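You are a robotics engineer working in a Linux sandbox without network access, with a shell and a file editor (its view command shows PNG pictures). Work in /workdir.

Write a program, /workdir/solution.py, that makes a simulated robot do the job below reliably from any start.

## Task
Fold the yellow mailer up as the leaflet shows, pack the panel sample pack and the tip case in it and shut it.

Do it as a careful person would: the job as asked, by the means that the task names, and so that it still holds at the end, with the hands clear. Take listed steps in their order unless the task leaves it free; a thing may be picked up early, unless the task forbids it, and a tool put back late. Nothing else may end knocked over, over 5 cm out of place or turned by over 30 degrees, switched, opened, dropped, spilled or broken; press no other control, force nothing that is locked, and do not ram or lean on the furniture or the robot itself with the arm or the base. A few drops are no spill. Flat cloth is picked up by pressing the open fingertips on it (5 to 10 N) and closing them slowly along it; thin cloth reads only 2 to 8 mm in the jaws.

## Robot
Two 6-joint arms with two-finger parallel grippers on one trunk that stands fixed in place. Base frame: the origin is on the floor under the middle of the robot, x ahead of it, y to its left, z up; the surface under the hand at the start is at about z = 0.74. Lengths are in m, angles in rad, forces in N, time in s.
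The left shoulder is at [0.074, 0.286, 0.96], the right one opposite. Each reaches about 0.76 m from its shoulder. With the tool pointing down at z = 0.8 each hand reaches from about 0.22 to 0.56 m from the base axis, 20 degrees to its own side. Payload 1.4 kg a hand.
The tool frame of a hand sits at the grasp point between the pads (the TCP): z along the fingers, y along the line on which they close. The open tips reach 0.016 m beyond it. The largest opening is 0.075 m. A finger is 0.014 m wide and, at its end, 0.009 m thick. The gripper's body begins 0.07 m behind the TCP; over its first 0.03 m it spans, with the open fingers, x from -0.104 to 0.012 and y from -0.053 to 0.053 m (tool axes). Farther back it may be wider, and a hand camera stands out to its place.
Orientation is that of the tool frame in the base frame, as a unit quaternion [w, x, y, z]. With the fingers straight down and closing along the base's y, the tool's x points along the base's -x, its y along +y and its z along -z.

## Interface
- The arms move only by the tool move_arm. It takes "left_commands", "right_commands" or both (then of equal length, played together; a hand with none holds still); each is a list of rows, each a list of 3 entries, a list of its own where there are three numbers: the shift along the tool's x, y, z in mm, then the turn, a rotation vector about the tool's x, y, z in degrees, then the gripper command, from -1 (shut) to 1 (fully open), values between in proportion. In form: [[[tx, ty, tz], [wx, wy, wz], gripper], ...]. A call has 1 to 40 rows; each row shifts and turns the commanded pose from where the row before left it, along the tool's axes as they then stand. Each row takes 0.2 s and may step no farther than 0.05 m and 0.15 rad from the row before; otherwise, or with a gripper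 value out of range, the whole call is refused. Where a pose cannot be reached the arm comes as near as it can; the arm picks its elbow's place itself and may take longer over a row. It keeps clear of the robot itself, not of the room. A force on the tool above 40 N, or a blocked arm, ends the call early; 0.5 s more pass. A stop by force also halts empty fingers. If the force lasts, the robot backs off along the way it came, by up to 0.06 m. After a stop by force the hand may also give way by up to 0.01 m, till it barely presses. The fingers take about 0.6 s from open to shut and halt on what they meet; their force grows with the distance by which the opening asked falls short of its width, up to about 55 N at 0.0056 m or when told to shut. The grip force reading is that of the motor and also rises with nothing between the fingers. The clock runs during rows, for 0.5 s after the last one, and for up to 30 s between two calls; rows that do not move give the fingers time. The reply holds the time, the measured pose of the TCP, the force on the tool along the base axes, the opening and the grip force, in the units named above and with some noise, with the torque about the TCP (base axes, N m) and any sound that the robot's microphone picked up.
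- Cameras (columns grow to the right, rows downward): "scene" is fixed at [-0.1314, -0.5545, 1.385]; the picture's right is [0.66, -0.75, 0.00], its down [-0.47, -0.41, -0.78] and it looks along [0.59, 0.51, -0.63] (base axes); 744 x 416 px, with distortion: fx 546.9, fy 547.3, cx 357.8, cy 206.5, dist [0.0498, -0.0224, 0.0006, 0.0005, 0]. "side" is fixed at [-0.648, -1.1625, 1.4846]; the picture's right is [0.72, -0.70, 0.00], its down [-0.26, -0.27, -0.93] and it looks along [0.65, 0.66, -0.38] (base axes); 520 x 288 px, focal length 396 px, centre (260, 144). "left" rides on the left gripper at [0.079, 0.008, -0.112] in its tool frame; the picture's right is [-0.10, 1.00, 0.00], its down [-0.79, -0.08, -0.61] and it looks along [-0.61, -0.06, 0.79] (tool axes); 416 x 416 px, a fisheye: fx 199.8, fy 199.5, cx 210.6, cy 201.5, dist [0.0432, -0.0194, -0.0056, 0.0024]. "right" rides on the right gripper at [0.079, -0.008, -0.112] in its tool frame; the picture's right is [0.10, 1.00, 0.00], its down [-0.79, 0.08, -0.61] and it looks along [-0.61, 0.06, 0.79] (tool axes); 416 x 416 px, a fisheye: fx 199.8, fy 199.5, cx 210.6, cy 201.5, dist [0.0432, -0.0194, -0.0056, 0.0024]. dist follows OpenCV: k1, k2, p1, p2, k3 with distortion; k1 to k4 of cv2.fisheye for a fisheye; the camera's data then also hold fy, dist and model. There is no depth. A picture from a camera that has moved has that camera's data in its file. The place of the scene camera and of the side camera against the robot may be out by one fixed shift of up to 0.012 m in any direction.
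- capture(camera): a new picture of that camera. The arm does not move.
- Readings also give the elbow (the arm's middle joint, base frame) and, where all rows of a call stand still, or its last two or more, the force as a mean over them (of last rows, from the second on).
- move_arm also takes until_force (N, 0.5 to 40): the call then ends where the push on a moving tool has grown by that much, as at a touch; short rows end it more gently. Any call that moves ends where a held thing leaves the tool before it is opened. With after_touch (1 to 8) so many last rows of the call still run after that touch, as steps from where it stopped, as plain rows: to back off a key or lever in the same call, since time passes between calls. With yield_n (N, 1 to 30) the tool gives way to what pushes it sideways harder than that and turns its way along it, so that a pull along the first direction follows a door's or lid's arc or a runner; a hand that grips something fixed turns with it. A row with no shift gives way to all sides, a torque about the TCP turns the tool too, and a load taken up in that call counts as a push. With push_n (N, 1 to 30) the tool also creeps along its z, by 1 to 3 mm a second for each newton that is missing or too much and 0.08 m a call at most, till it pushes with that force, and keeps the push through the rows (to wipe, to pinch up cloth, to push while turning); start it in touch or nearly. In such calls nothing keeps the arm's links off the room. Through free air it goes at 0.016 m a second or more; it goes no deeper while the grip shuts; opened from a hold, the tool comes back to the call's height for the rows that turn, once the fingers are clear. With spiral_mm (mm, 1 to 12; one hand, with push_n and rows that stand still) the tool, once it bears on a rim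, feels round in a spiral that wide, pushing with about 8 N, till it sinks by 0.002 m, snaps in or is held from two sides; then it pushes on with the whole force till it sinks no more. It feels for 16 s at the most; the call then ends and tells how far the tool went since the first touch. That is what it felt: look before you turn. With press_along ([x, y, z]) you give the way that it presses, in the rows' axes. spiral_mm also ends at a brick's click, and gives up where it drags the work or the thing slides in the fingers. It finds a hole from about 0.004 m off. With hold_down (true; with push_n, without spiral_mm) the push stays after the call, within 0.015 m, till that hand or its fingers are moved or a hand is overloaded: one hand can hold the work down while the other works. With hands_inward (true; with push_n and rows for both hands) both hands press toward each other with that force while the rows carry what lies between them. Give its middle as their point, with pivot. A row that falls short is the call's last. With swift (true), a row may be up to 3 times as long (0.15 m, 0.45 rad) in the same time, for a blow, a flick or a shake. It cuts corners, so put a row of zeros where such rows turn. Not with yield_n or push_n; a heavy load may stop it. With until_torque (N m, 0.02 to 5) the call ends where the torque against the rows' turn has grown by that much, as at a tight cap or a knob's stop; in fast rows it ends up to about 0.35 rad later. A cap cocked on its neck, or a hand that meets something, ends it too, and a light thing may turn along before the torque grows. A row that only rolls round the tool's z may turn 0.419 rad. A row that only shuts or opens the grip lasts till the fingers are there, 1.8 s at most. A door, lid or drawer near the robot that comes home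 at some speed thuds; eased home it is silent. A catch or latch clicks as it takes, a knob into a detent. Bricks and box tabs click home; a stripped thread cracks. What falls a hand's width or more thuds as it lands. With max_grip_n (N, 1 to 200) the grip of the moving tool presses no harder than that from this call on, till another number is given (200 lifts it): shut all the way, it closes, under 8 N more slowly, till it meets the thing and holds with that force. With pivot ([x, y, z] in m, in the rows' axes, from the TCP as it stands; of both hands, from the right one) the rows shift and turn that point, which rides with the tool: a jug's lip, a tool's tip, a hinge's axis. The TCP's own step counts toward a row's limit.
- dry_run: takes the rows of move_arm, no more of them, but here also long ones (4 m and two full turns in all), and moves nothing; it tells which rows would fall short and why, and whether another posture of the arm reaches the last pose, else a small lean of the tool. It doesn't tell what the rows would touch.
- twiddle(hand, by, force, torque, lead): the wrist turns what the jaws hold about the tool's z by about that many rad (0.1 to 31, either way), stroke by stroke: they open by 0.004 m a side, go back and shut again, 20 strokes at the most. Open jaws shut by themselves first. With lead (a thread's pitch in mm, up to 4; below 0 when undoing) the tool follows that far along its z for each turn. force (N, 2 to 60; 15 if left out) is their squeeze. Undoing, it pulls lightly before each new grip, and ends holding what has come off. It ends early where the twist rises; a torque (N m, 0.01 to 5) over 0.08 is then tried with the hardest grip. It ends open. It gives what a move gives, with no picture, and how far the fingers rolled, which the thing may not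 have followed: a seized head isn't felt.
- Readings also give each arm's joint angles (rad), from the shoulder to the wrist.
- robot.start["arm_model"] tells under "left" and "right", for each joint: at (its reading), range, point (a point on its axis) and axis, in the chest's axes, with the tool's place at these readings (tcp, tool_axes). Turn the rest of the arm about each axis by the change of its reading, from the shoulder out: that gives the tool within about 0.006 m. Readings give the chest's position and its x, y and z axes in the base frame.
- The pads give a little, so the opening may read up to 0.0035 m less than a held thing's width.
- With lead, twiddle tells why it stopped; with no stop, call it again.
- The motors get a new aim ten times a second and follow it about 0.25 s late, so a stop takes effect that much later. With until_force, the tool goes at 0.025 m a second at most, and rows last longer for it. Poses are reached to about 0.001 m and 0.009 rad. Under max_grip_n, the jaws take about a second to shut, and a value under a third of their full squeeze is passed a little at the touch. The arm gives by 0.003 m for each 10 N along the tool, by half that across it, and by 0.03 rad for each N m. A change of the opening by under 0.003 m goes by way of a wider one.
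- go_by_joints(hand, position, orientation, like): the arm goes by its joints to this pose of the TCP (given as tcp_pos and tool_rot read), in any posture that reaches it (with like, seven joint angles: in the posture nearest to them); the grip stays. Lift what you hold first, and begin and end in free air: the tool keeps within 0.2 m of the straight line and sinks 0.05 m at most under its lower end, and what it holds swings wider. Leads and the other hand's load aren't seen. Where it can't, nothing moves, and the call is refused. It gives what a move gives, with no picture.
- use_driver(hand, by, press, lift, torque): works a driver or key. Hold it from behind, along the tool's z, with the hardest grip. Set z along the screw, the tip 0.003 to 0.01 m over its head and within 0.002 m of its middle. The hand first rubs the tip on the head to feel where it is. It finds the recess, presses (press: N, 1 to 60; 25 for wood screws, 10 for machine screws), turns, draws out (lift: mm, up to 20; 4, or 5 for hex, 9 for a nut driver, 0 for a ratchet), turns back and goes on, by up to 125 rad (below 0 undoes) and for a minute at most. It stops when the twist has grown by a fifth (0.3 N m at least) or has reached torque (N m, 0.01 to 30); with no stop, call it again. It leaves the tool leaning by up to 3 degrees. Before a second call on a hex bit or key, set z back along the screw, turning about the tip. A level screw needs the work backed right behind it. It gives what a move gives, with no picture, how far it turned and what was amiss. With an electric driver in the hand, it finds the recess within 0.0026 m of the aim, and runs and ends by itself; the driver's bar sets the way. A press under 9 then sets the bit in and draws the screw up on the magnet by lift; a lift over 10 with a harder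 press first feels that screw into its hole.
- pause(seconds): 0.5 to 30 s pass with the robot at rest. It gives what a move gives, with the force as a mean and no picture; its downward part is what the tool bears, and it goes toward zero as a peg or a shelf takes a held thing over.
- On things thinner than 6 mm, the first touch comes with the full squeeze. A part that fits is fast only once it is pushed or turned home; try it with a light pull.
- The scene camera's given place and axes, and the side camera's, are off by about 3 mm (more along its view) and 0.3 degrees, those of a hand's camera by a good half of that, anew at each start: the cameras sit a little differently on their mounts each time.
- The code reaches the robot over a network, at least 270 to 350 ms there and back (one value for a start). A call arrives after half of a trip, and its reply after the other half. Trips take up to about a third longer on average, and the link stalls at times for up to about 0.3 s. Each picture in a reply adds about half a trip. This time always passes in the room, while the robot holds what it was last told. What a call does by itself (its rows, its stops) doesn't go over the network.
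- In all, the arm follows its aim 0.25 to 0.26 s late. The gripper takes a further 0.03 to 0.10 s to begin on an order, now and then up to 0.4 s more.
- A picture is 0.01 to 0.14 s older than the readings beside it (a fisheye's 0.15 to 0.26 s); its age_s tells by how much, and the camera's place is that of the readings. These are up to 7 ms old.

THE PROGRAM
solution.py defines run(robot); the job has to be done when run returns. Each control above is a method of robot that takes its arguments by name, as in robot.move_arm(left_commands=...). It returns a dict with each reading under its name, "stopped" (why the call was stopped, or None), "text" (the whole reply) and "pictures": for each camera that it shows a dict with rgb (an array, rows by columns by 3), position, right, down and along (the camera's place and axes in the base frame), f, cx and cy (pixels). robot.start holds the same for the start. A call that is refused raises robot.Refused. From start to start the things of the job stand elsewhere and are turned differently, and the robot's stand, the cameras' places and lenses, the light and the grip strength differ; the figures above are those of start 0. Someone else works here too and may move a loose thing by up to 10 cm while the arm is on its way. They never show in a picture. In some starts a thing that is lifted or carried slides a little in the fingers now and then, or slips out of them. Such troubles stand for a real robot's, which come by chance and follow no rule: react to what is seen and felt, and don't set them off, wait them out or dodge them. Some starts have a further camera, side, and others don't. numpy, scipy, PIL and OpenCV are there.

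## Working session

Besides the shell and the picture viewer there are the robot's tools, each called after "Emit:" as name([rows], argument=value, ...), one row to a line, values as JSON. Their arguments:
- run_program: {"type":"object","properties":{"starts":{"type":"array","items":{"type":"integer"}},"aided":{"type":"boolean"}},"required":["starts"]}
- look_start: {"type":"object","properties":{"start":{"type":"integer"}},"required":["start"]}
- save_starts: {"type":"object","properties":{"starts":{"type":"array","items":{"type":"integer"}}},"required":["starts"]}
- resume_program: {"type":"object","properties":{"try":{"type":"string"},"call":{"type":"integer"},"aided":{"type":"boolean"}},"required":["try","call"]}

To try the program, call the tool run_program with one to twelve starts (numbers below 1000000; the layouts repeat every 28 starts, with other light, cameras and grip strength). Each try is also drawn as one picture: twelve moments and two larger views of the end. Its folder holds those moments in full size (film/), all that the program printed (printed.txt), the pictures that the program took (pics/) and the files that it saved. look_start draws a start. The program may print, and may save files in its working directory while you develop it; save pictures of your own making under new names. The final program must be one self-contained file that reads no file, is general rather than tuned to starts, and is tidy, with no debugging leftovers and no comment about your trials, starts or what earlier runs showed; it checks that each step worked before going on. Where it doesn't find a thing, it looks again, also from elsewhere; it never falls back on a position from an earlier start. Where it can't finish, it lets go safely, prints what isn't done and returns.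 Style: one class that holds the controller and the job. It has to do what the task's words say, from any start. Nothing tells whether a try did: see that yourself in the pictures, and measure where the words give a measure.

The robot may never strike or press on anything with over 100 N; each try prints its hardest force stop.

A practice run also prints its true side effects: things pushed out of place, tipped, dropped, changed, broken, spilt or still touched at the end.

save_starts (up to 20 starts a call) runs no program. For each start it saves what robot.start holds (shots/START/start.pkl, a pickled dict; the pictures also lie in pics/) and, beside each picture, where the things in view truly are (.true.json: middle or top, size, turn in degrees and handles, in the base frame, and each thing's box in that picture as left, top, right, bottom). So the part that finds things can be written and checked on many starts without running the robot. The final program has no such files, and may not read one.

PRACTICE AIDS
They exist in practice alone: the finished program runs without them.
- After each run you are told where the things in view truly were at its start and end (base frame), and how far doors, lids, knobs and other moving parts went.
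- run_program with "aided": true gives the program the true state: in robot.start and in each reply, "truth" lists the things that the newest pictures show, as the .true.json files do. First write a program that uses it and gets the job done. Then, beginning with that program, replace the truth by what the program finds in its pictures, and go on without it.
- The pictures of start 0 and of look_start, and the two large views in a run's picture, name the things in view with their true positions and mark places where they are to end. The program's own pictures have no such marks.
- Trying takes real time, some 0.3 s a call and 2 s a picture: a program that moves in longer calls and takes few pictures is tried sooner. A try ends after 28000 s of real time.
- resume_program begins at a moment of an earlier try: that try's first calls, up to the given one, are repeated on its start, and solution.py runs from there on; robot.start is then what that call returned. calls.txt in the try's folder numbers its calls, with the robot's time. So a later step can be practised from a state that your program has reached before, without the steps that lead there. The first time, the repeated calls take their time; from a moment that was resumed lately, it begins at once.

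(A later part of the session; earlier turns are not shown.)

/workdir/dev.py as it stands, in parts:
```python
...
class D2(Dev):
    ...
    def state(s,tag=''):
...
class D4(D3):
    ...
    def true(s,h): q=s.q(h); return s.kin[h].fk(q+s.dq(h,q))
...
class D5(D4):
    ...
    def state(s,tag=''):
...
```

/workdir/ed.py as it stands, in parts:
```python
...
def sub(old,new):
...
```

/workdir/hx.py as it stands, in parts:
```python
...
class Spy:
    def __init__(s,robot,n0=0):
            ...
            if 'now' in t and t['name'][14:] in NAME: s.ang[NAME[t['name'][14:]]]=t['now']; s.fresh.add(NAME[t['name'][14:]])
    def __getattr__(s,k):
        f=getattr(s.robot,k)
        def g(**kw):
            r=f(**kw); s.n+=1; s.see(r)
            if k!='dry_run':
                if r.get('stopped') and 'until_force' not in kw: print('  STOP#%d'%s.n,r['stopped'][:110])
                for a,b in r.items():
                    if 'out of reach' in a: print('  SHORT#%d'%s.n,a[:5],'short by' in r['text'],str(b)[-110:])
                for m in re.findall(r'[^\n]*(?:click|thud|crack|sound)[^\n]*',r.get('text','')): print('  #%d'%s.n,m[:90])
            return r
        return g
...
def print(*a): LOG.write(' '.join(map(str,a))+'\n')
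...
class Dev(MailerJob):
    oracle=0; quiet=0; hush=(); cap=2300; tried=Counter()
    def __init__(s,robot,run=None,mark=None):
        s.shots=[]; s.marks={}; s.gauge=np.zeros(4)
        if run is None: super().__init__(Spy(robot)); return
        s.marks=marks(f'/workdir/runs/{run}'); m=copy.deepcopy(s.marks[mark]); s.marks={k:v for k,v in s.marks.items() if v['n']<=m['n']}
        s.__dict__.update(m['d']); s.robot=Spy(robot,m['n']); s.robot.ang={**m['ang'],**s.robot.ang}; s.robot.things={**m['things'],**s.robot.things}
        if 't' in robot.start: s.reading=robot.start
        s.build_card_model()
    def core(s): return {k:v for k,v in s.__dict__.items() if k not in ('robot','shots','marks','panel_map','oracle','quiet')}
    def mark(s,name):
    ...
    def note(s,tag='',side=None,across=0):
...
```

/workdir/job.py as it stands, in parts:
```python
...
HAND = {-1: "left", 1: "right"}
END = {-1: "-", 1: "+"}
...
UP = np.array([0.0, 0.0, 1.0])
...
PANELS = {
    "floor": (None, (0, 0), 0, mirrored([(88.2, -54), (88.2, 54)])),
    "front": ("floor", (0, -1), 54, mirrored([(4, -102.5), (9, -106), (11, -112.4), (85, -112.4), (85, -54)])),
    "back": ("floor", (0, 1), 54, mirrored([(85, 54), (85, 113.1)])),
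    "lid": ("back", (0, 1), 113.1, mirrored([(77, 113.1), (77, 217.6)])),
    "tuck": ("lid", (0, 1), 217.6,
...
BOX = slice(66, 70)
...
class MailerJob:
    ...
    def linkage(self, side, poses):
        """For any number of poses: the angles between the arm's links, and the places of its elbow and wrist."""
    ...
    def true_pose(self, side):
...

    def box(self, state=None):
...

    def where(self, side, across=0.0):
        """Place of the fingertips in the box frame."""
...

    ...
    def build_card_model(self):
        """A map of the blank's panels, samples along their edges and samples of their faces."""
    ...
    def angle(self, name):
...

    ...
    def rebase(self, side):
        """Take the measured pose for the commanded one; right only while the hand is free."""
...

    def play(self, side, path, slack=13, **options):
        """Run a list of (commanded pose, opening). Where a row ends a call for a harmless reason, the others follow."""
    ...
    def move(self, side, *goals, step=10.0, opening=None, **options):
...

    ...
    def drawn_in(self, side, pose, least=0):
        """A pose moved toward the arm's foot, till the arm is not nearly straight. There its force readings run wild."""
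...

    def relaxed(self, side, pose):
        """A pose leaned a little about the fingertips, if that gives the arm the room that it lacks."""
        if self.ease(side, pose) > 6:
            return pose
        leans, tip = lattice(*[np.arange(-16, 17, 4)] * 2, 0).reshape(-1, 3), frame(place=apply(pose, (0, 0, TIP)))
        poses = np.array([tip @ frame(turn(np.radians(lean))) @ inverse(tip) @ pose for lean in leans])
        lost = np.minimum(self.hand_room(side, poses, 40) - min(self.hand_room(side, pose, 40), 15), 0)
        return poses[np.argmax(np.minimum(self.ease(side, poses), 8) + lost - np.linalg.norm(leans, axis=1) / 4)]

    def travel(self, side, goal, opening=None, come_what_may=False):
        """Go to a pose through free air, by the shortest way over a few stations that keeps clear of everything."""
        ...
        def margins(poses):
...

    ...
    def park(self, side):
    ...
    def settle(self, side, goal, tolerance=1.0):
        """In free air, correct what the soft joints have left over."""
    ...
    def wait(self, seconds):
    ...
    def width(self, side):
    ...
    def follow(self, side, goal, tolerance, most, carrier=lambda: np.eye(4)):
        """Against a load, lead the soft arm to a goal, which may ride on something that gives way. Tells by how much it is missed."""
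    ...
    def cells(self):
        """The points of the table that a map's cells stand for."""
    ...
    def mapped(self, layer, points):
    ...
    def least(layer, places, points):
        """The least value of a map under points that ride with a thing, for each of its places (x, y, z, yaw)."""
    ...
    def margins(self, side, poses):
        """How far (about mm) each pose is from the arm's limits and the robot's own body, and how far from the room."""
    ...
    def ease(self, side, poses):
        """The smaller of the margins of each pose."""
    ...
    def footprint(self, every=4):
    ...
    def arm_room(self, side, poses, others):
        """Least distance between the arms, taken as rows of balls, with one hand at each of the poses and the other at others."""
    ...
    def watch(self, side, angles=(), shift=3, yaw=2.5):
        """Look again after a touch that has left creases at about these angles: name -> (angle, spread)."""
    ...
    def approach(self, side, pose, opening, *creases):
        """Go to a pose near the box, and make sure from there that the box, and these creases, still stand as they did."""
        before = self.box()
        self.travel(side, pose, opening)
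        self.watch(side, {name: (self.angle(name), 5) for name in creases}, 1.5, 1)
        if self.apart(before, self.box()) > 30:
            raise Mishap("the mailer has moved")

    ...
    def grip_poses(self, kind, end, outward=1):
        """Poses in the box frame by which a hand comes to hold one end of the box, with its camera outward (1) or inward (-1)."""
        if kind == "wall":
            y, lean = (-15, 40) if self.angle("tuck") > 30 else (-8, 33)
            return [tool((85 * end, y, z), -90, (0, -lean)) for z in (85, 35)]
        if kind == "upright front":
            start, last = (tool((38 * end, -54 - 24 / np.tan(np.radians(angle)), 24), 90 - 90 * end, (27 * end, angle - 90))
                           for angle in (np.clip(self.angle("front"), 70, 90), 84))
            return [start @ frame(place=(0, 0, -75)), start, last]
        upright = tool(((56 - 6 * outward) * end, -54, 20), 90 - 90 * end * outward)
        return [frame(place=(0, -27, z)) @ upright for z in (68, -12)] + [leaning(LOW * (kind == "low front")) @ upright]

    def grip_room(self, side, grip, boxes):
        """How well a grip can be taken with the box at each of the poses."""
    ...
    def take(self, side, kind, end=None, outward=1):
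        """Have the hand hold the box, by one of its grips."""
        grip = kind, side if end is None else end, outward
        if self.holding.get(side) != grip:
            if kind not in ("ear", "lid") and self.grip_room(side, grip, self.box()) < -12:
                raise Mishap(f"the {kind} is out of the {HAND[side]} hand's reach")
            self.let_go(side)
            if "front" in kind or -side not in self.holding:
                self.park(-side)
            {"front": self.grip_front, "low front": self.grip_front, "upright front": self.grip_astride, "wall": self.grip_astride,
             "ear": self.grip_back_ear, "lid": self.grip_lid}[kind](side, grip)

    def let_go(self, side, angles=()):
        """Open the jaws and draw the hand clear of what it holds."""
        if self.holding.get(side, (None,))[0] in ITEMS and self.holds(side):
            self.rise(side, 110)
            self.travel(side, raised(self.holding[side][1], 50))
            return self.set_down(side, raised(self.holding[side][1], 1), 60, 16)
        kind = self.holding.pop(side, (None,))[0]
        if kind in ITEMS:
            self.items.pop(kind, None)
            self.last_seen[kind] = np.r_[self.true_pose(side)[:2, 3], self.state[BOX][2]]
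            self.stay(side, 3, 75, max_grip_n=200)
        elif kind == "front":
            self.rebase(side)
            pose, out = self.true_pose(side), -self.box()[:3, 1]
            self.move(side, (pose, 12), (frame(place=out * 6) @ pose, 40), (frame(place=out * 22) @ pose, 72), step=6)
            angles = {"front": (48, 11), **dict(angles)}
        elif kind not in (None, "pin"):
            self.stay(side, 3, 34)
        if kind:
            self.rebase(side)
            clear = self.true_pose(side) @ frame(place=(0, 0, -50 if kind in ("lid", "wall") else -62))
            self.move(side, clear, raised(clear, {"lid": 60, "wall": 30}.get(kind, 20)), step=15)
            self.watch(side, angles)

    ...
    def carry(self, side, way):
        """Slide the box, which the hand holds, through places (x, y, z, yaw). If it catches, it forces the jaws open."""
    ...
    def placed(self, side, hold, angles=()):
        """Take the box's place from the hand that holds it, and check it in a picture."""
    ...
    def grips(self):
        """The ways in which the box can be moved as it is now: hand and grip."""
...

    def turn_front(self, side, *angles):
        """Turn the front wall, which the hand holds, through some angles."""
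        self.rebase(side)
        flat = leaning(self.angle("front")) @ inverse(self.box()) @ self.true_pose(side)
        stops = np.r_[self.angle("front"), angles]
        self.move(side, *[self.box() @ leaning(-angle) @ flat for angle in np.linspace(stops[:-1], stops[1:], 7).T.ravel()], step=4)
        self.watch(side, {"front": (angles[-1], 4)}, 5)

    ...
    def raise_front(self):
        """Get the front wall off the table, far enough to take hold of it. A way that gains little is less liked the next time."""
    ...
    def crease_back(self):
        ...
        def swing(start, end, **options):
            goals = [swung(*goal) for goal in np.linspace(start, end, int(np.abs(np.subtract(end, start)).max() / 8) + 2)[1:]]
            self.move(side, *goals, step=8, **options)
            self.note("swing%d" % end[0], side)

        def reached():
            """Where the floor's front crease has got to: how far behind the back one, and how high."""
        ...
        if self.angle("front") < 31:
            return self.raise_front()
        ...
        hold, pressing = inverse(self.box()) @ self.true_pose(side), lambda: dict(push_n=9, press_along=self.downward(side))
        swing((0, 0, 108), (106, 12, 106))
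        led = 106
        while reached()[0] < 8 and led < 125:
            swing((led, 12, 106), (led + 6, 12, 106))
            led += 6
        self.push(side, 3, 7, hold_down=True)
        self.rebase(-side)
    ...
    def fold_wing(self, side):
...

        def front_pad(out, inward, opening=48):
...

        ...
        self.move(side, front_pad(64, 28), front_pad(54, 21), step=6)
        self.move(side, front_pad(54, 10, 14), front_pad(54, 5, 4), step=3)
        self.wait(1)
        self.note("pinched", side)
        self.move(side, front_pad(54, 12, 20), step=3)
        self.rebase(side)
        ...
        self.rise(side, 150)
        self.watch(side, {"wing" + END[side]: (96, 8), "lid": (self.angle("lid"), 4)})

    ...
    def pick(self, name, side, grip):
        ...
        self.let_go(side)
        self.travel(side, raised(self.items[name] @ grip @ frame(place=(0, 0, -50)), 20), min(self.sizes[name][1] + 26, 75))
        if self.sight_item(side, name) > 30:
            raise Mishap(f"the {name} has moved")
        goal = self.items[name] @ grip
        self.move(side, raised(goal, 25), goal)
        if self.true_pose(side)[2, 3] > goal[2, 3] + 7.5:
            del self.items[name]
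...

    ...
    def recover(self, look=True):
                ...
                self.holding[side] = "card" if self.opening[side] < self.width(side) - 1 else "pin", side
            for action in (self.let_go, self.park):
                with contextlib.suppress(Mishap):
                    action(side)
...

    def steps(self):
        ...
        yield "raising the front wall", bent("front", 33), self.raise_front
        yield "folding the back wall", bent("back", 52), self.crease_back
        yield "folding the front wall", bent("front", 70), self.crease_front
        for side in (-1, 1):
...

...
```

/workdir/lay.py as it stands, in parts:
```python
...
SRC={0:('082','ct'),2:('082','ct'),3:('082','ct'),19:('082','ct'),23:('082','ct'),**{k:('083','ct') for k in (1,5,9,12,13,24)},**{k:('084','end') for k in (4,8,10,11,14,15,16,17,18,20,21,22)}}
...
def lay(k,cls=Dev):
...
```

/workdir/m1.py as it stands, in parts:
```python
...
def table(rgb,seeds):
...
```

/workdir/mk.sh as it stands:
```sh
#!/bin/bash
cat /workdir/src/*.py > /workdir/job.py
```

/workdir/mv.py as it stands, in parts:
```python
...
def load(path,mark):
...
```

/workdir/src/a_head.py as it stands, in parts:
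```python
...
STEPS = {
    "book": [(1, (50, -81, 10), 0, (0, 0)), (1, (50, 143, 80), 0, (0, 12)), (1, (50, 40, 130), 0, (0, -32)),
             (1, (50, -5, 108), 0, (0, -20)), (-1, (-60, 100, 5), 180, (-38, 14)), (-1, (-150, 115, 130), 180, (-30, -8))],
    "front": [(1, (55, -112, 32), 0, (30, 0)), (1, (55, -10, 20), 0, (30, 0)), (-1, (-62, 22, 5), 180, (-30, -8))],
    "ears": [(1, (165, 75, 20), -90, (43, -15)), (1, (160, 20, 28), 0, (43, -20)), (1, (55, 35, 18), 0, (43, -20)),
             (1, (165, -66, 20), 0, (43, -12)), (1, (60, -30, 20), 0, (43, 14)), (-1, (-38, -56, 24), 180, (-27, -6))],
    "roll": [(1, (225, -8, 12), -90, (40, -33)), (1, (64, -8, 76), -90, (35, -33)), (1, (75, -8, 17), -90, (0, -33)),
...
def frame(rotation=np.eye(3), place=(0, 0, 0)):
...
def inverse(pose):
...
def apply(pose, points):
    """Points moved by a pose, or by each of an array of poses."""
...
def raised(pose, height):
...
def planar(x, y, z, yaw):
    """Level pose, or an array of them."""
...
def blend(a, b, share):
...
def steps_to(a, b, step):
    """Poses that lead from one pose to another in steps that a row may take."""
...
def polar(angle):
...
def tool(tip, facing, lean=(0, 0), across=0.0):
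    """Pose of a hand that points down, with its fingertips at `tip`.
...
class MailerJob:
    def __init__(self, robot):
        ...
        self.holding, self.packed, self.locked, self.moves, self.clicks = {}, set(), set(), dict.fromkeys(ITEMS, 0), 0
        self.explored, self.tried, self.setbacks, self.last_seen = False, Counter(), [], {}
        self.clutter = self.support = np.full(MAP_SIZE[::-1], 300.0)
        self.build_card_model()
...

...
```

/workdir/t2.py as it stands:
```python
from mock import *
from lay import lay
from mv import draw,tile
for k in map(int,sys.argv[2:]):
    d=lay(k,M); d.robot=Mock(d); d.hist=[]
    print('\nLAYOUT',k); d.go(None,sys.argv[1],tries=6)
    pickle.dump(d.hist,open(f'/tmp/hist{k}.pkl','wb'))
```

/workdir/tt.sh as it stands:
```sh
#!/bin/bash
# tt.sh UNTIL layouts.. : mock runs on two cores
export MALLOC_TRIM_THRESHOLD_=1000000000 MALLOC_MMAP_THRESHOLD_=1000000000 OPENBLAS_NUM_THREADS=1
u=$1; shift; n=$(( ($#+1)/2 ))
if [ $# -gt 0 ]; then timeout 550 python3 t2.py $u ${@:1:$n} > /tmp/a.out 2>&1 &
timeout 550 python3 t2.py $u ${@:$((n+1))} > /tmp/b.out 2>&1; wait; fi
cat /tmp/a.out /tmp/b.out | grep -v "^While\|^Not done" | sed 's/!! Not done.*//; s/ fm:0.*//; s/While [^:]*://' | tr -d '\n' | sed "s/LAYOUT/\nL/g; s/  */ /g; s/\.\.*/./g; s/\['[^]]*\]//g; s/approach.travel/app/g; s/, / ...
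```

```bash
cd /workdir && for k in 21 26 4 17 22 24 23 12 9 1 3; do echo "-- $k"; grep -h "other arm" runs/090_start$k/log.txt | cut -c1-150 | head -5; done; grep -l "other arm" runs/08[5-9]*/log.txt | head -30
```

```text
-- 21
  SHORT#274 right True row 27 (row 27: the arm would meet the other arm; short by 0.007 m and 0.0 rad)
  SHORT#275 right True row 1 (row 1: the arm would meet the other arm; short by 0.023 m and 0.035 rad)
  SHORT#307 right True row 23 (row 23: the arm would meet the other arm; short by 0.009 m and 0.0 rad)
  SHORT#308 right True row 1 (row 1: the arm would meet the other arm; short by 0.01 m and 0.017 rad)
  SHORT#316 right True row 2 (row 2: the arm would meet the other arm; short by 0.008 m and 0.0 rad)
-- 26
  SHORT#251 right True row 28 (row 28: the arm would meet the other arm; short by 0.005 m and 0.0 rad)
-- 4
  SHORT#206 left  True row 9 (row 9: the arm would meet the other arm; short by 0.007 m and 0.0 rad)
  SHORT#265 left  True row 7 (row 7: the arm would meet the other arm; short by 0.008 m and 0.0 rad)
  SHORT#266 left  True row 1 (row 1: the arm would meet the other arm; short by 0.017 m and 0.035 rad)
  SHORT#267 left  True row 3 (row 3: the arm would meet the other arm; short by 0.003 m and 0.0 rad)
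  SHORT#268 left  True row 1 (row 1: the arm would meet the other arm; short by 0.009 m and 0.0 rad)
-- 17
-- 22
-- 24
-- 23
  SHORT#620 left  True row 3 (row 3: the arm would meet the other arm; short by 0.009 m and 0.0 rad)
  SHORT#621 left  True row 1 (row 1: the arm would meet the other arm; short by 0.024 m and 0.017 rad)
  SHORT#622 left  True row 1 (row 1: the arm would meet the other arm; short by 0.014 m and 0.0 rad)
-- 12
  SHORT#550 left  True row 4 (row 4: the arm would meet the other arm; short by 0.005 m and 0.0 rad)
  SHORT#551 left  True row 1 (row 1: the arm would meet the other arm; short by 0.023 m and 0.0 rad)
  SHORT#552 left  True row 1 (row 1: the arm would meet the other arm; short by 0.013 m and 0.0 rad)
  SHORT#553 left  True row 1 (row 1: the arm would meet the other arm; short by 0.026 m and 0.0 rad)
-- 9
-- 1
-- 3
runs/085_start17/log.txt
runs/085_start21/log.txt
runs/089_start13/log.txt
```

```bash
cd /workdir && head -c 1500 runs/090_start21/calls.txt; echo; ls runs/090_start21; grep -n "^26[0-9]\b" runs/090_start21/calls.txt | cut -c1-200 | head
```

```text
1 2.0 s move_arm
2 4.5 s move_arm
3 4.8 s capture
4 8.3 s move_arm
5 8.7 s capture
6 11.2 s move_arm
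7 11.5 s capture
8 13.8 s move_arm
9 16.1 s move_arm
10 16.5 s capture
11 19.0 s move_arm
12 19.3 s capture
13 22.7 s move_arm
14 23.0 s capture
15 35.2 s move_arm
16 38.6 s move_arm
17 39.0 s capture
18 42.6 s move_arm
19 43.0 s capture
20 51.0 s move_arm
21 52.1 s move_arm
22 52.4 s capture
23 54.6 s move_arm
24 56.5 s move_arm
25 56.8 s capture
26 60.5 s move_arm
27 61.0 s capture
28 67.6 s move_arm
29 68.6 s move_arm
30 69.6 s move_arm
31 70.0 s capture
32 71.5 s move_arm
33 72.5 s move_arm
34 73.6 s move_arm
35 74.6 s move_arm
36 75.7 s move_arm
37 76.7 s move_arm
38 77.7 s move_arm
39 78.8 s move_arm
40 79.8 s move_arm
41 80.8 s move_arm
42 81.9 s move_arm
43 82.9 s move_arm
44 83.9 s move_arm
45 84.9 s move_arm
46 86.0 s move_arm
47 87.0 s move_arm
48 88.0 s move_arm
49 88.3 s capture
50 91.7 s move_arm
51 95.7 s move_arm
52 96.0 s capture
53 99.7 s move_arm
54 100.0 s capture
55 103.5 s move_arm
56 104.6 s move_arm
57 105.7 s move_arm
58 106.7 s move_arm
59 107.7 s move_arm
60 108.8 s move_arm
61 109.8 s move_arm
62 110.8 s move_arm
63 111.9 s move_arm
64 112.9 s move_arm
65 113.9 s move_arm
66 115.0 s move_arm
67 116.0 s move_arm
68 117.0 s move_arm
69 118.0 s move_arm
70 119.0 s move_arm
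71 120.0 s move_arm
72 120.4 s capture
73 124.1 s move_arm
74 124.4 s capture
75 128.1 s move_arm
76 128.4 s capture
77 131.3 s move_arm
78 132.3 s move_arm
79 133.3 s move_arm
80 13
calls.txt
film
film.png
log.txt
marks.pkl
pics
printed.txt
shots.pkl
solution.py
260:260 480.4 s move_arm
261:261 483.0 s move_arm
262:262 484.0 s move_arm
263:263 490.4 s move_arm
264:264 490.7 s capture
265:265 491.2 s capture
266:266 495.1 s move_arm
267:267 495.5 s capture
268:268 497.7 s move_arm
269:269 498.7 s move_arm
```

```bash
cd /workdir && ls shots | tr '\n' ' '; python3 - <<'E'
import cv2,numpy as np,glob,json
T=[]
for k in (3,4,15,9):
    p=sorted(glob.glob(f'runs/090_start{k}/pics/*scene.png'))[0] if not glob.glob(f'shots/{k}/pics/*scene.png') else glob.glob(f'shots/{k}/pics/*scene.png')[0]
    T.append(cv2.imread(p)); print(p,T[-1].shape)
T=[cv2.resize(t,(744,416)) for t in T]
cv2.imwrite('v/m.png',np.vstack([np.hstack(T[:2]),np.hstack(T[2:])]))
E
```

```text
0 1 10 11 12 13 14 15 16 17 18 19 2 20 21 22 23 24 25 26 27 28 29 3 4 5 6 8 9 shots/3/pics/000_scene.png (416, 744, 3)
shots/4/pics/000_scene.png (416, 744, 3)
shots/15/pics/000_scene.png (416, 744, 3)
shots/9/pics/000_scene.png (416, 744, 3)
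```

View /workdir/v/m.png

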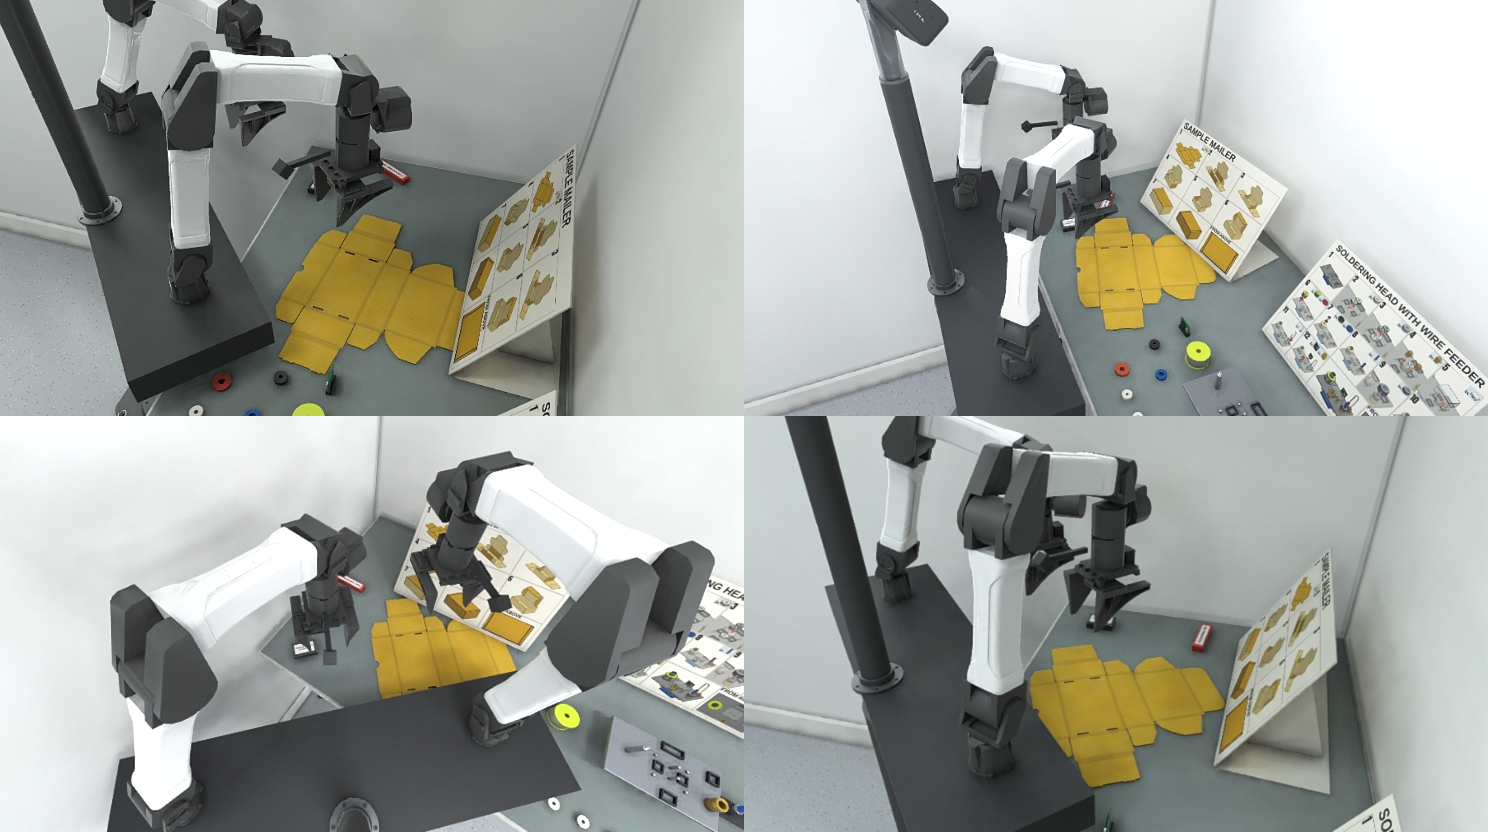

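```bash
cd /workdir && python3 - <<'E'
from hx import *
import json
d=Dev.__new__(Dev); d.build_card_model()
for k in range(28):
    T={}
    for f in glob.glob(f'shots/{k}/pics/*.true.json'):
        j=json.load(open(f)); j=j['things'] if isinstance(j,dict) and 'things' in j else j
        for t in j: T[t['name']]=t
    if k==3: print({n:{a:b for a,b in t.items() if a not in('box',)} for n,t in T.items() if 'eaflet' in n or n=='yellow mailer'}, list(T))
    L=[t for n,t in T.items() if 'eaflet' in n and 'mailer' in n.lower()] or [t for n,t in T.items() if 'eaflet' in n]
    if 'yellow mailer' not in T or not L: print(k,'?'); continue
    m=T['yellow mailer']; B=planar(m['centre'][0]*1000,m['centre'][1]*1000,0,m['yaw']); o=str(k)
    for l in L:
        P=planar(l['centre'][0]*1000,l['centre'][1]*1000,0,l['yaw']); p=apply(inverse(P)@B,d.edge_point); s=np.array(l['size'])*500
        g=np.maximum(np.abs(p[:,0])-s[0],np.abs(p[:,1])-s[1]); i=g.argmin(); o+=f" {l['name']} gap {g.min():.0f} at {list(PANELS)[d.edge_owner[i]]} {p[i,:2].round()} leaf {P[:2,3].round()} {l['yaw']:.0f} z{l['centre'][2]:.3f} tilt{l.get('tilt')}"
    print(o)
E
```

```text
0 ?
1 ?
2 ?
{'yellow mailer': {'name': 'yellow mailer', 'centre': [0.36, -0.335, 0.742], 'size': [0.176, 0.108, 0.003], 'yaw': -141.0, 'tilt': 1, 'foot_top_z': [0.74, 0.745]}} ['yellow mailer', 'panel sample pack', 'yellow mailer inside', 'tip case', 'yellow mailer front wall', 'yellow mailer right outer wall', 'yellow mailer right front ear', 'yellow mailer back wall', 'yellow mailer right wall top', 'yellow mailer right back ear', 'yellow mailer right inner wall', 'yellow mailer left outer wall', 'yellow mailer left front ear', 'yellow mailer left back ear', 'yellow mailer lid', 'yellow mailer left wall top']
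3 ?
4 ?
5 ?
6 ?
7 ?
8 ?
9 ?
10 ?
11 ?
12 ?
13 ?
14 ?
15 leaflet gap -35 at wing- [ 31. -62.] leaf [ 448. -468.] -133 z0.873 tilt0
16 ?
17 ?
18 ?
19 ?
20 ?
21 leaflet gap 75 at inner- [  90. -171.] leaf [ 542. -466.] -140 z0.873 tilt0
22 ?
23 ?
24 ?
25 ?
26 ?
27 ?
```

```bash
cd /workdir && cat src.txt; python3 - <<'E'
from lay import *
for k in sorted(SRC):
    d=lay(k); p=apply(d.box(),d.edge_point); g=d.mapped(d.clutter,p); i=g.argmin()
    print(k,SRC[k],'%.0f'%g.min(),list(PANELS)[d.edge_owner[i]],(g<4).sum(),d.state[BOX].round(),p[i].round())
E
python3 lay.py
```

```text
{k:('090','rfw') for k in (1,26,3,4,23,21,9,12,17,22,24)}
0 ('089', 'rfw') 11 inner+ 0 [ 328. -103.  743.  138.] [236.  48. 745.]
1 ('090', 'rfw') -7 tuck 14 [ 277. -128.  741. -133.] [ 503. -283.  742.]
2 ('089', 'rfw') 18 inner- 0 [ 253. -270.  742.  -97.] [254. -55. 743.]
3 ('090', 'rfw') -53 tuck 40 [ 351. -340.  741. -142.] [ 562. -518.  742.]
4 ('090', 'rfw') -55 tuck 56 [ 402.   -6.  744. -107.] [673. -16. 745.]
5 ('089', 'rfw') -25 tuck 14 [ 461. -113.  739. -165.] [ 586. -359.  740.]
8 ('089', 'rfw') 25 tuck 0 [ 334. -149.  743. -176.] [ 416. -412.  745.]
9 ('090', 'rfw') -14 tuck 8 [ 304. -138.  744. -108.] [ 539. -281.  745.]
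10 ('084', 'end') 60 tuck 0 [ 265. -206.  741. -154.] [ 420. -433.  742.]
11 ('084', 'end') 20 front 0 [ 389.  -83.  739. -176.] [342.  26. 741.]
12 ('090', 'rfw') -16 inner- 8 [ 342. -197.  742.  159.] [ 523. -314.  744.]
13 ('089', 'rfw') 16 wing+ 0 [ 313. -199.  742. -169.] [ 251. -418.  744.]
14 ('084', 'end') 32 tuck 0 [ 300. -195.  742. -138.] [ 503. -378.  744.]
15 ('084', 'end') -53 wing- 75 [ 292. -267.  714. -186.] [ 398. -471.  716.]
16 ('084', 'end') 7 tuck 0 [ 312. -130.  741. -137.] [ 503. -323.  743.]
17 ('090', 'rfw') -7 tuck 12 [ 299. -295.  741. -126.] [ 489. -494.  742.]
18 ('084', 'end') -5 tuck 3 [ 311. -192.  741.  -93.] [ 568. -275.  742.]
19 ('089', 'rfw') -15 tuck 7 [ 418.   -6.  740. -122.] [678. -96. 741.]
20 ('084', 'end') 11 wing+ 0 [ 235. -281.  741. -164.] [ 172. -503.  742.]
21 ('090', 'rfw') 50 wing- 0 [ 230. -215.  741.  114.] [ 105. -408.  742.]
22 ('090', 'rfw') -14 tuck 20 [ 327. -167.  741. -135.] [ 478. -398.  742.]
23 ('090', 'rfw') 15 tuck 0 [ 291. -219.  743.   12.] [269.  54. 744.]
24 ('090', 'rfw') 36 tuck 0 [ 393. -151.  742. -148.] [ 589. -344.  743.]
26 ('090', 'rfw') -7 tuck 4 [ 242. -220.  742. -111.] [ 468. -377.  743.]
```

View /workdir/v/m.png

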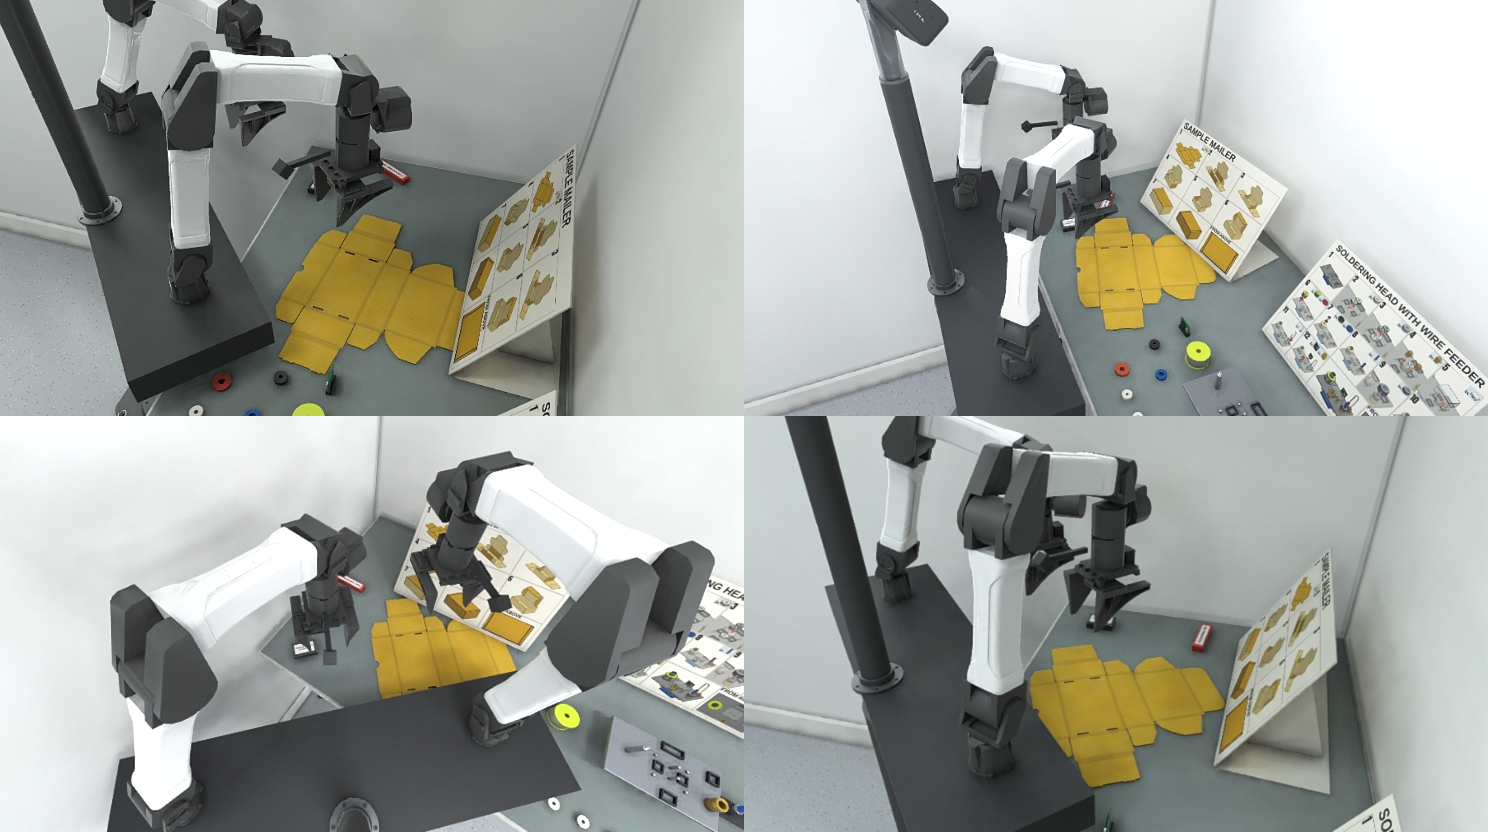

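```bash
cd /workdir && cat mv.py; ls -t v | head -3
```

```text
"map views: mv.py RUN mark"
from hx import *
def load(path,mark):
    m=marks(path)[mark]; d=Dev.__new__(Dev); d.sizes=dict(ITEMS); d.__dict__.update(copy.deepcopy(m['d'])); d.build_card_model(); d.m=m; d.robot=types.SimpleNamespace(ang=m['ang'],things=m['things'],n=m['n']); return d
def draw(d,boxes=(),k=2):
    im=np.zeros(d.clutter.shape+(3,),'u1'); im[d.support>0]=(90,120,100); im[d.clutter<0]=(200,200,200); im=cv2.resize(im,None,fx=k,fy=k,interpolation=0)
    px=lambda q:np.int32(((np.asarray(q)[...,:2]-MAP_CORNER)/MAP_STEP+.5)*k)
    for n,o in d.walls: t=np.array([-n[1],n[0]]); cv2.line(im,px(n*o+t*2000),px(n*o-t*2000),(255,0,255))
    for nm,P in d.items.items(): cv2.fillPoly(im,[px(apply(P,np.array([(1,1,0),(-1,1,0),(-1,-1,0),(1,-1,0)])*ITEMS[nm]/2))],(255,0,0) if nm[0]=='t' else (0,0,255))
    for st,col in ((d.state,(255,220,0)),*boxes):
        F=d.panel_frames(st)
        for i,pn in enumerate(PANELS.values()): cv2.polylines(im,[px(apply(d.box(st)@F[i],np.c_[pn[3],np.zeros(len(pn[3]))]))],True,col)
    cv2.line(im,px((165,-440)),px((165,440)),(0,255,255))
    return np.ascontiguousarray(im.transpose(1,0,2)[::-1,::-1])
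def tile(T,n=3):
    while len(T)%n: T.append(T[0]*0)
    cv2.imwrite('v/a.png',np.vstack([np.hstack(T[i:i+n]) for i in range(0,len(T),n)])[...,::-1])
if __name__=='__main__':
    T=[]
    for mark in sys.argv[2:]:
      for p in sorted(glob.glob(f'runs/{sys.argv[1]}*')):
        d=load(p,mark); T.append(draw(d)); o=p[5:]+' '+mark
        for nm,P in d.items.items():
            t=d.m['things']['tip case' if nm[0]=='t' else 'panel sample pack']; g=getattr(d,'gauge',np.zeros(4))
            o+=f" {nm} {P[:2,3]+g[:2]-np.array(t['centre'][:2])*1000} {(np.degrees(np.arctan2(P[1,0],P[0,0]))-t['yaw']+90)%180-90:.0f}"
        print(o,[(round(np.degrees(np.arctan2(n[1],n[0]))),round(v)) for n,v in d.walls])
    tile(T)
a.png
m.png
m2.png
```

View /workdir/v/a.png

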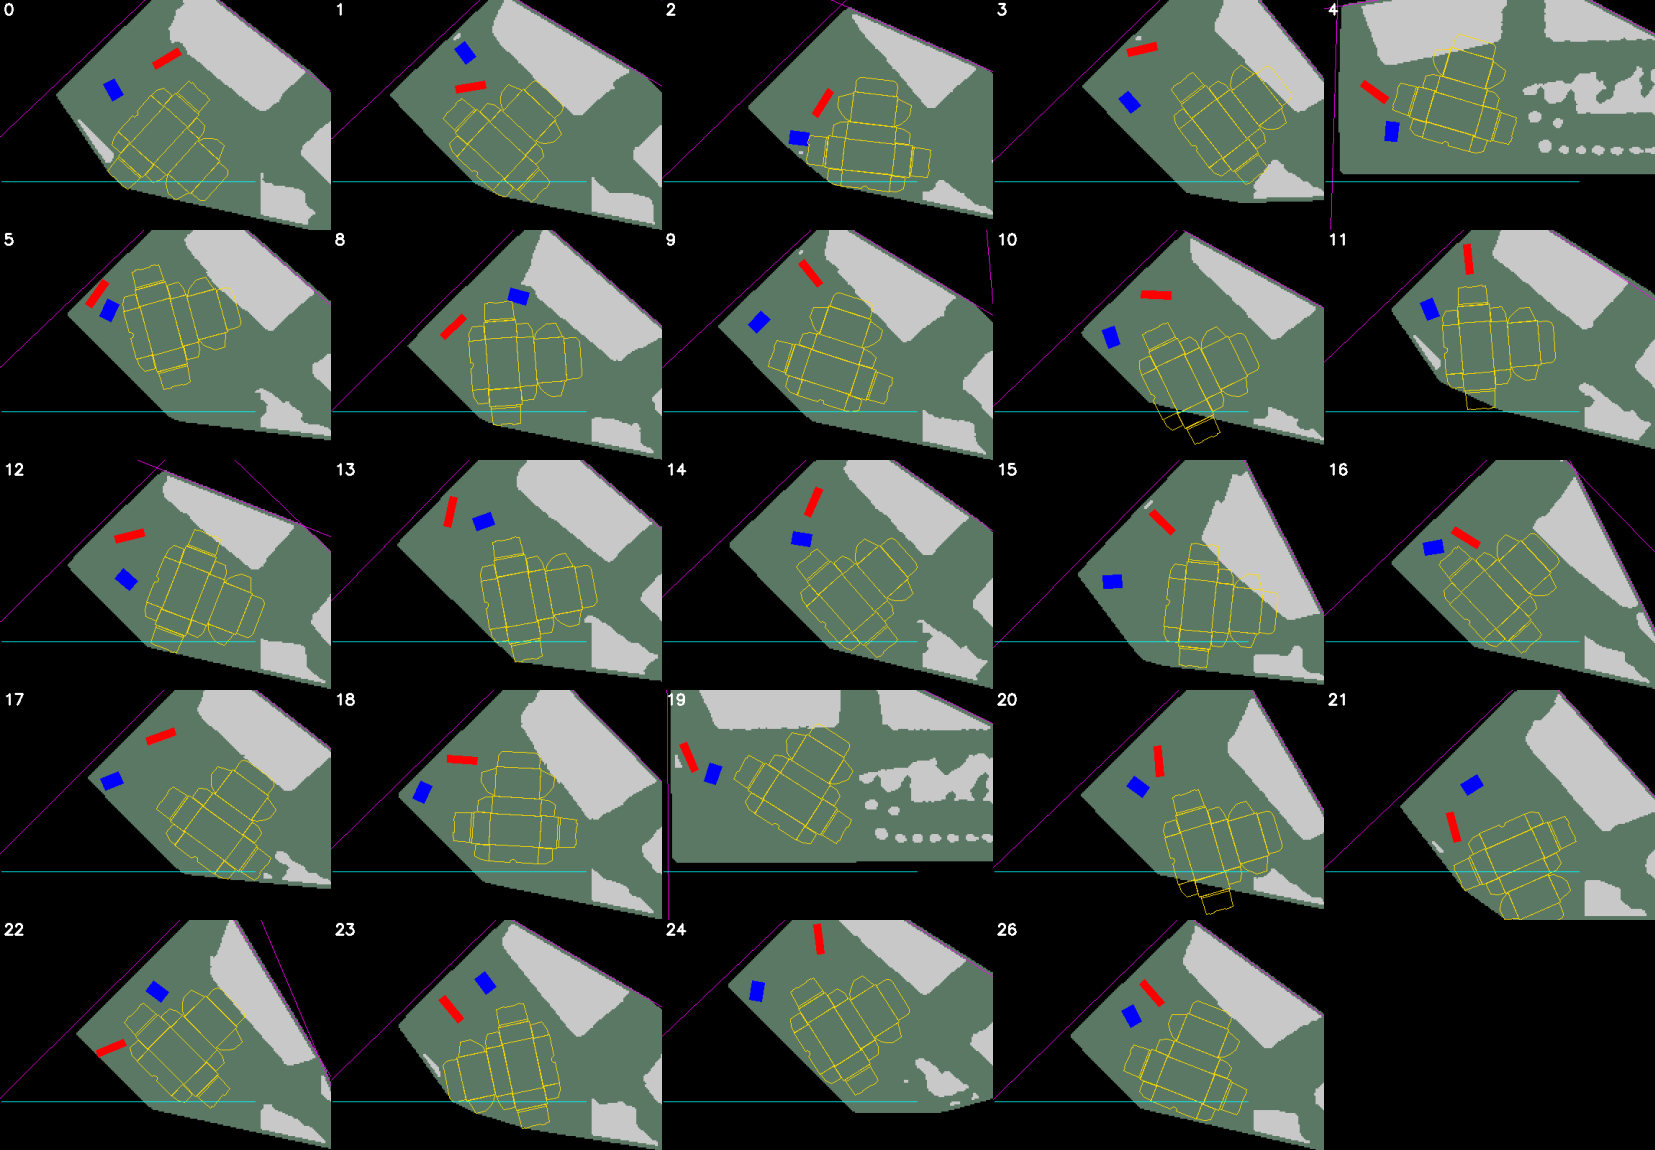

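```bash
cd /workdir && cat > e_.py <<'E'
from ed import *
# approach / retreat
sub('''        self.travel(side, pose, opening)
        self.watch(side, {name''','''        self.travel(side, self.relaxed(side, pose), opening)
        self.watch(side, {name''')
sub('''            self.move(side, clear, raised(clear, {"lid": 60, "wall": 30}.get(kind, 20)), step=15)
''','''            self.move(side, clear, self.relaxed(side, raised(clear, {"lid": 60, "wall": 30}.get(kind, 20))), step=15, slack=30)
''')
sub('''            if "front" in kind or -side not in self.holding:
''','''            if kind != "lid" or -side not in self.holding:
''')
sub('''        self.travel(side, raised(self.items[name] @ grip @ frame(place=(0, 0, -50)), 20), min(self.sizes[name][1] + 26, 75))
''','''        self.travel(side, self.relaxed(side, raised(self.items[name] @ grip @ frame(place=(0, 0, -50)), 20)), min(self.sizes[name][1] + 26, 75))
''')
sub('''        self.move(side, raised(goal, 25), goal)
''','''        self.move(side, raised(goal, 25))
        self.settle(side, raised(goal, 25), 2)
        self.move(side, goal)
''')
sub('''            for action in (self.let_go, self.park):
''','''            for action in (self.let_go, self.draw_in, self.park):
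''')
sub('''    def relaxed(self, side, pose):
''','''    def draw_in(self, side):
        """Bend an arm that is nearly straight, a row at a time."""
        for _ in range(5):
            self.rebase(side)
            if self.linkage(side, self.command[side])[0][2] < .5:
                with contextlib.suppress(Mishap):
                    self.play(side, [(steps_to(self.command[side], self.drawn_in(side, self.command[side], 45), 48)[0], self.opening[side])])

    def relaxed(self, side, pose):
''')
# book
sub('''        upright = tool(((56 - 6 * outward) * end, -54, 20), 90 - 90 * end * outward)
''','''        upright = tool(((56 - 6 * outward) * end, -54, 20), 90 - 90 * end * outward, (8 * end * (outward > 0), 0))
''')
sub('''    "book": [(1, (50, -81, 10), 0, (0, 0)), (1, (50, 143, 80), 0, (0, 12)), (1, (50, 40, 130), 0, (0, -32)),
             (1, (50, -5, 108), 0, (0, -20)),''','''    "book": [(1, (50, -81, 10), 0, (8, 0)), (1, (50, 143, 80), 0, (8, 12)), (1, (50, 40, 130), 0, (8, -32)),
             (1, (50, -5, 108), 0, (8, -20)),''')
sub('''        swing((0, 0, 108), (106, 12, 106))
        led = 106
        while reached()[0] < 8 and led < 125:
            swing((led, 12, 106), (led + 6, 12, 106))
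            led += 6
''','''        try:
            swing((0, 0, 108), (106, 12, 106), slack=30)
            led = 106
            while reached()[0] < 8 and led < 125:
                swing((led, 12, 106), (led + 6, 12, 106), slack=30)
                led += 6
        except Mishap:
            led = np.degrees(np.arctan2(reached()[1], -reached()[0]))
            swing((led, 0, 108), (4, 0, 108), slack=45)
            self.let_go(-side, {"back": (.4 * led, 10)})
            raise
''')
sub('''            self.move(side, *goals, step=8, **options)
            self.note("swing''','''            self.move(side, *goals, step=8, **options)
            self.note("swing''')
# wing
sub('''front_pad(54, 5, 4), step=3)
        self.wait(1)
        self.note("pinched", side)
''','''front_pad(54, 4, 1.5), step=3)
        self.wait(1)
        self.note("pinched", side)
        rest = (96, 8) if self.width(side) > 3.3 else (50, 20)
''')
sub('''{"wing" + END[side]: (96, 8), "lid"''','''{"wing" + END[side]: rest, "lid"''')
sub('''bent("front", 70), self.crease_front''','''bent("front", 66), self.crease_front''')
sub('''    "ears": [(1, (165, 75, 20), -90, (43, -15)), (1, (160, 20, 28), 0, (43, -20)), (1, (55, 35, 18), 0, (43, -20)),
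             (1, (165, -66, 20), 0, (43, -12)),''','''    "ears": [(1, (165, 75, 20), -90, (43, -15)), (1, (160, 20, 28), 0, (43, -20)), (1, (55, 35, 18), 0, (43, -20)),
             (1, (162, -80, 20), 0, (43, -12)),''')
# leaflet
sub('''    def turn_front(self, side, *angles):
''','''    def depths(self):
        """How deep each point of the card lies under something that stands on the table."""
        return -self.mapped(self.clutter, apply(self.box(), self.footprint(1)))

    def pull_out(self):
        """Draw the blank from under the leaflet's stand. The stand comes along, so one hand holds on while the other pushes it back."""
        def strokes(side, *spots):
            bearing = np.degrees(np.arctan2(*(self.arms[side]["points"][0] - edge)[1::-1]))
            poses = np.array([[tool(spot + UP * 13, bearing + swing, lean * polar(bearing)) for spot in spots]
                              for lean in (28, 36, 44, 52) for swing in range(-90, 91, 30)])
            rooms = self.ease(side, poses).min(1)
            best = np.argmax(np.minimum(rooms, 20))
            return rooms[best], side, poses[best]

        if self.angle("front") < 31:
            return self.raise_front()
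        flat, free = self.footprint(1), self.cells()[self.clutter > 0]
        if not self.trapped:
            spot = flat[self.depths() > 10].mean(0) * (1, 1, 0)
            self.trapped = spot, apply(self.box(), spot)
        spot, home = self.trapped
        edge = free[np.linalg.norm(free - home, axis=1).argmin()]
        out, way = edge - home, apply(self.box(), (0, -54, 0)) - apply(self.box(), spot)
        out, way = out / np.linalg.norm(out), way / np.linalg.norm(way)
        side = max(strokes(hand, edge - 14 * out)[:2] for hand in HAND)[1]
        places = self.state[BOX] + np.outer(np.arange(0, 160, 10), (*way, 0))
        reach = {grip: self.grip_room(*grip, planar(*places.T)) for grip in self.grips()}
        held = np.max([rooms for (hand, _), rooms in reach.items() if hand != side], 0)
        count = np.argmax(np.minimum(held, 3) + np.minimum(self.least(self.clutter, places, flat), 8))
        if count:
            hand, grip = max(reach, key=lambda grip: min(reach[grip][:count + 1].min(), 8) + 4 * (grip[0] != side))
            self.take(hand, *grip)
            self.carry(hand, places[1:count + 1])
        hand, grip = max((grip for grip in self.grips() if grip[0] != side),
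                         key=lambda grip: self.grip_room(*grip, self.box()) + 99 * (self.holding.get(grip[0]) == grip[1]))
        self.take(hand, *grip)
        hold, near = inverse(self.box()) @ self.true_pose(hand), edge + 30 * out + apply(self.box(), spot) - home
        above, start, end = strokes(side, near + UP * 50, near, edge - 14 * out)[2]
        self.travel(side, above, 0)
        self.move(side, start)
        self.settle(side, start, 2)
        self.lead[side] = np.zeros(3)
        missed = self.follow(side, end, 6, 35)
        self.note("pushed %.0f" % missed, side)
        self.move(side, blend(end, start, .5), raised(blend(end, start, .5), 60), step=15, slack=30)
        self.trapped = ()
        self.park(side)
        self.placed(hand, hold)

    def turn_front(self, side, *angles):
''')
sub('''        yield "folding the back wall"''','''        yield "freeing the blank", lambda: not self.trapped and self.depths().max() < 20, self.pull_out
        yield "folding the back wall"''')
sub('''        self.explored, self.tried, self.setbacks, self.last_seen = False, Counter(), [], {}
''','''        self.explored, self.tried, self.setbacks, self.last_seen, self.trapped = False, Counter(), [], {}, ()
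''')
E
python3 e_.py; sed -i 's/oracle=0; quiet=0;/oracle=0; trapped=(); quiet=0;/' hx.py
python3 - <<'E'
import re
s=open('/workdir/hx.py').read()
s=s.replace("""print('  STOP#%d'%s.n,r['stopped'][:110])""","""print('  STOP#%d'%s.n,r['stopped'][:110],s.info(r,kw))""")
s=s.replace("""print('  SHORT#%d'%s.n,a[:5],'short by' in r['text'],str(b)[-110:])""","""print('  SHORT#%d'%s.n,a[:5],str(b)[-110:].split('(')[-1].replace('the arm would ','').replace(' rad)',''),s.info(r,kw))""")
s=s.replace("""    def __getattr__(s,k):
        f=getattr""","""    def info(s,r,kw):
        d=s.__dict__.get('d')
        if d is None: return ''
        side=-1 if 'left_commands' in kw else 1; old=d.reading; d.reading=r
        try:
            P=d.true_pose(side); own,room=d.margins(side,P); by=[f.name for f in traceback.extract_stack()[-8:-2] if f.name not in('move','play','act','achieve','take','stay','push','g')]
            return '{%s %s bend%.2f own%.0f room%.0f arm%.0f}'%('/'.join(by[-2:]),d.where(side).round().astype(int).tolist(),d.linkage(side,P)[0][2],own,room,d.arm_room(side,P,d.true_pose(-side)))
        finally: d.reading=old
    def __getattr__(s,k):
        f=getattr""")
s=s.replace("if run is None: super().__init__(Spy(robot)); return","if run is None: super().__init__(Spy(robot)); s.robot.d=s; return")
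s=s.replace("        if 't' in robot.start: s.reading=robot.start\n","        if 't' in robot.start: s.reading=robot.start\n        s.robot.d=s\n")
open('/workdir/hx.py','w').write(s)
E
W=900 ./tt.sh sl 3 4 1 26 21 17 22 24
```

```text
L 3.rfw2 .c+ .c+ [1 crease_back/let_go plate:-10@[-73,-69,19]]c+ .c+ .c+ .c+ . nudge 1 item [ 0. -13.] -452 -148ptc2 ptc3 c- .c- frw2 frw3 c- frw4 c- frw5 c- frw6 c- .
L 4.rfw2 rfw3 rfw4 rfw5 rfw6 rfw7 rfw8 rfw9 rfw10 rfw11 rfw12 [1 recover/let_go j3:-14@[60,-34,130]].
L 1.rfw2 . nudge 1 box [134. 93.] -19 95c+ c+ .c+ .c- .c- .c+ .c- frw2 frw3 c- frw4 c- frw5 c- frw6 c- .
L 26. nudge 1 box [131. 98.] -142 -110rfw2 nudge 1 box [119. 105.] -110 -102rfw3 nudge -1 box [-144. -55.] -102 36rfw4 rfw5 . nudge 1 box [134. 81.] -124 -6 nudge 1 box [134. 81.] -6 95c+ [1 crease_back/let_go plate:-10@[-79,-72,18]]c+ .c+ [-1 fold_ear/push_ear room:-7@[-166,105,12]].c- .c- .c+ .c- .c- frw2 frw3 c- frw4 c- frw5 c- frw6 c- .
L 21.rfw2 rfw3 rfw4 rfw5 rfw6 rfw7 rfw8 rfw9 rfw10 rfw11 rfw12 .
L 17.rfw2 .c+ c+ .c+ .c- .c- .c+ . nudge 1 item [ 21. -13.] -469 -67ptc2 ptc3 c- .c- .c- frw2 frw3 c- frw4 c- [1 fold_wing plate:-6@[105,57,109]]frw5 c- frw6 c- [1 recover/let_go j5:-15@[162,59,187]].
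L 22.rfw2 .c+ c+ .c+ .c- .c- .c+ .c- .c- frw2 frw3 c- frw4 c- frw5 c- frw6 c- .
L 24.rfw2 .c+ c+ .c+ .c- .c- .c- frw2 frw3 c- frw4 c- frw5 c- frw6 c- .
```

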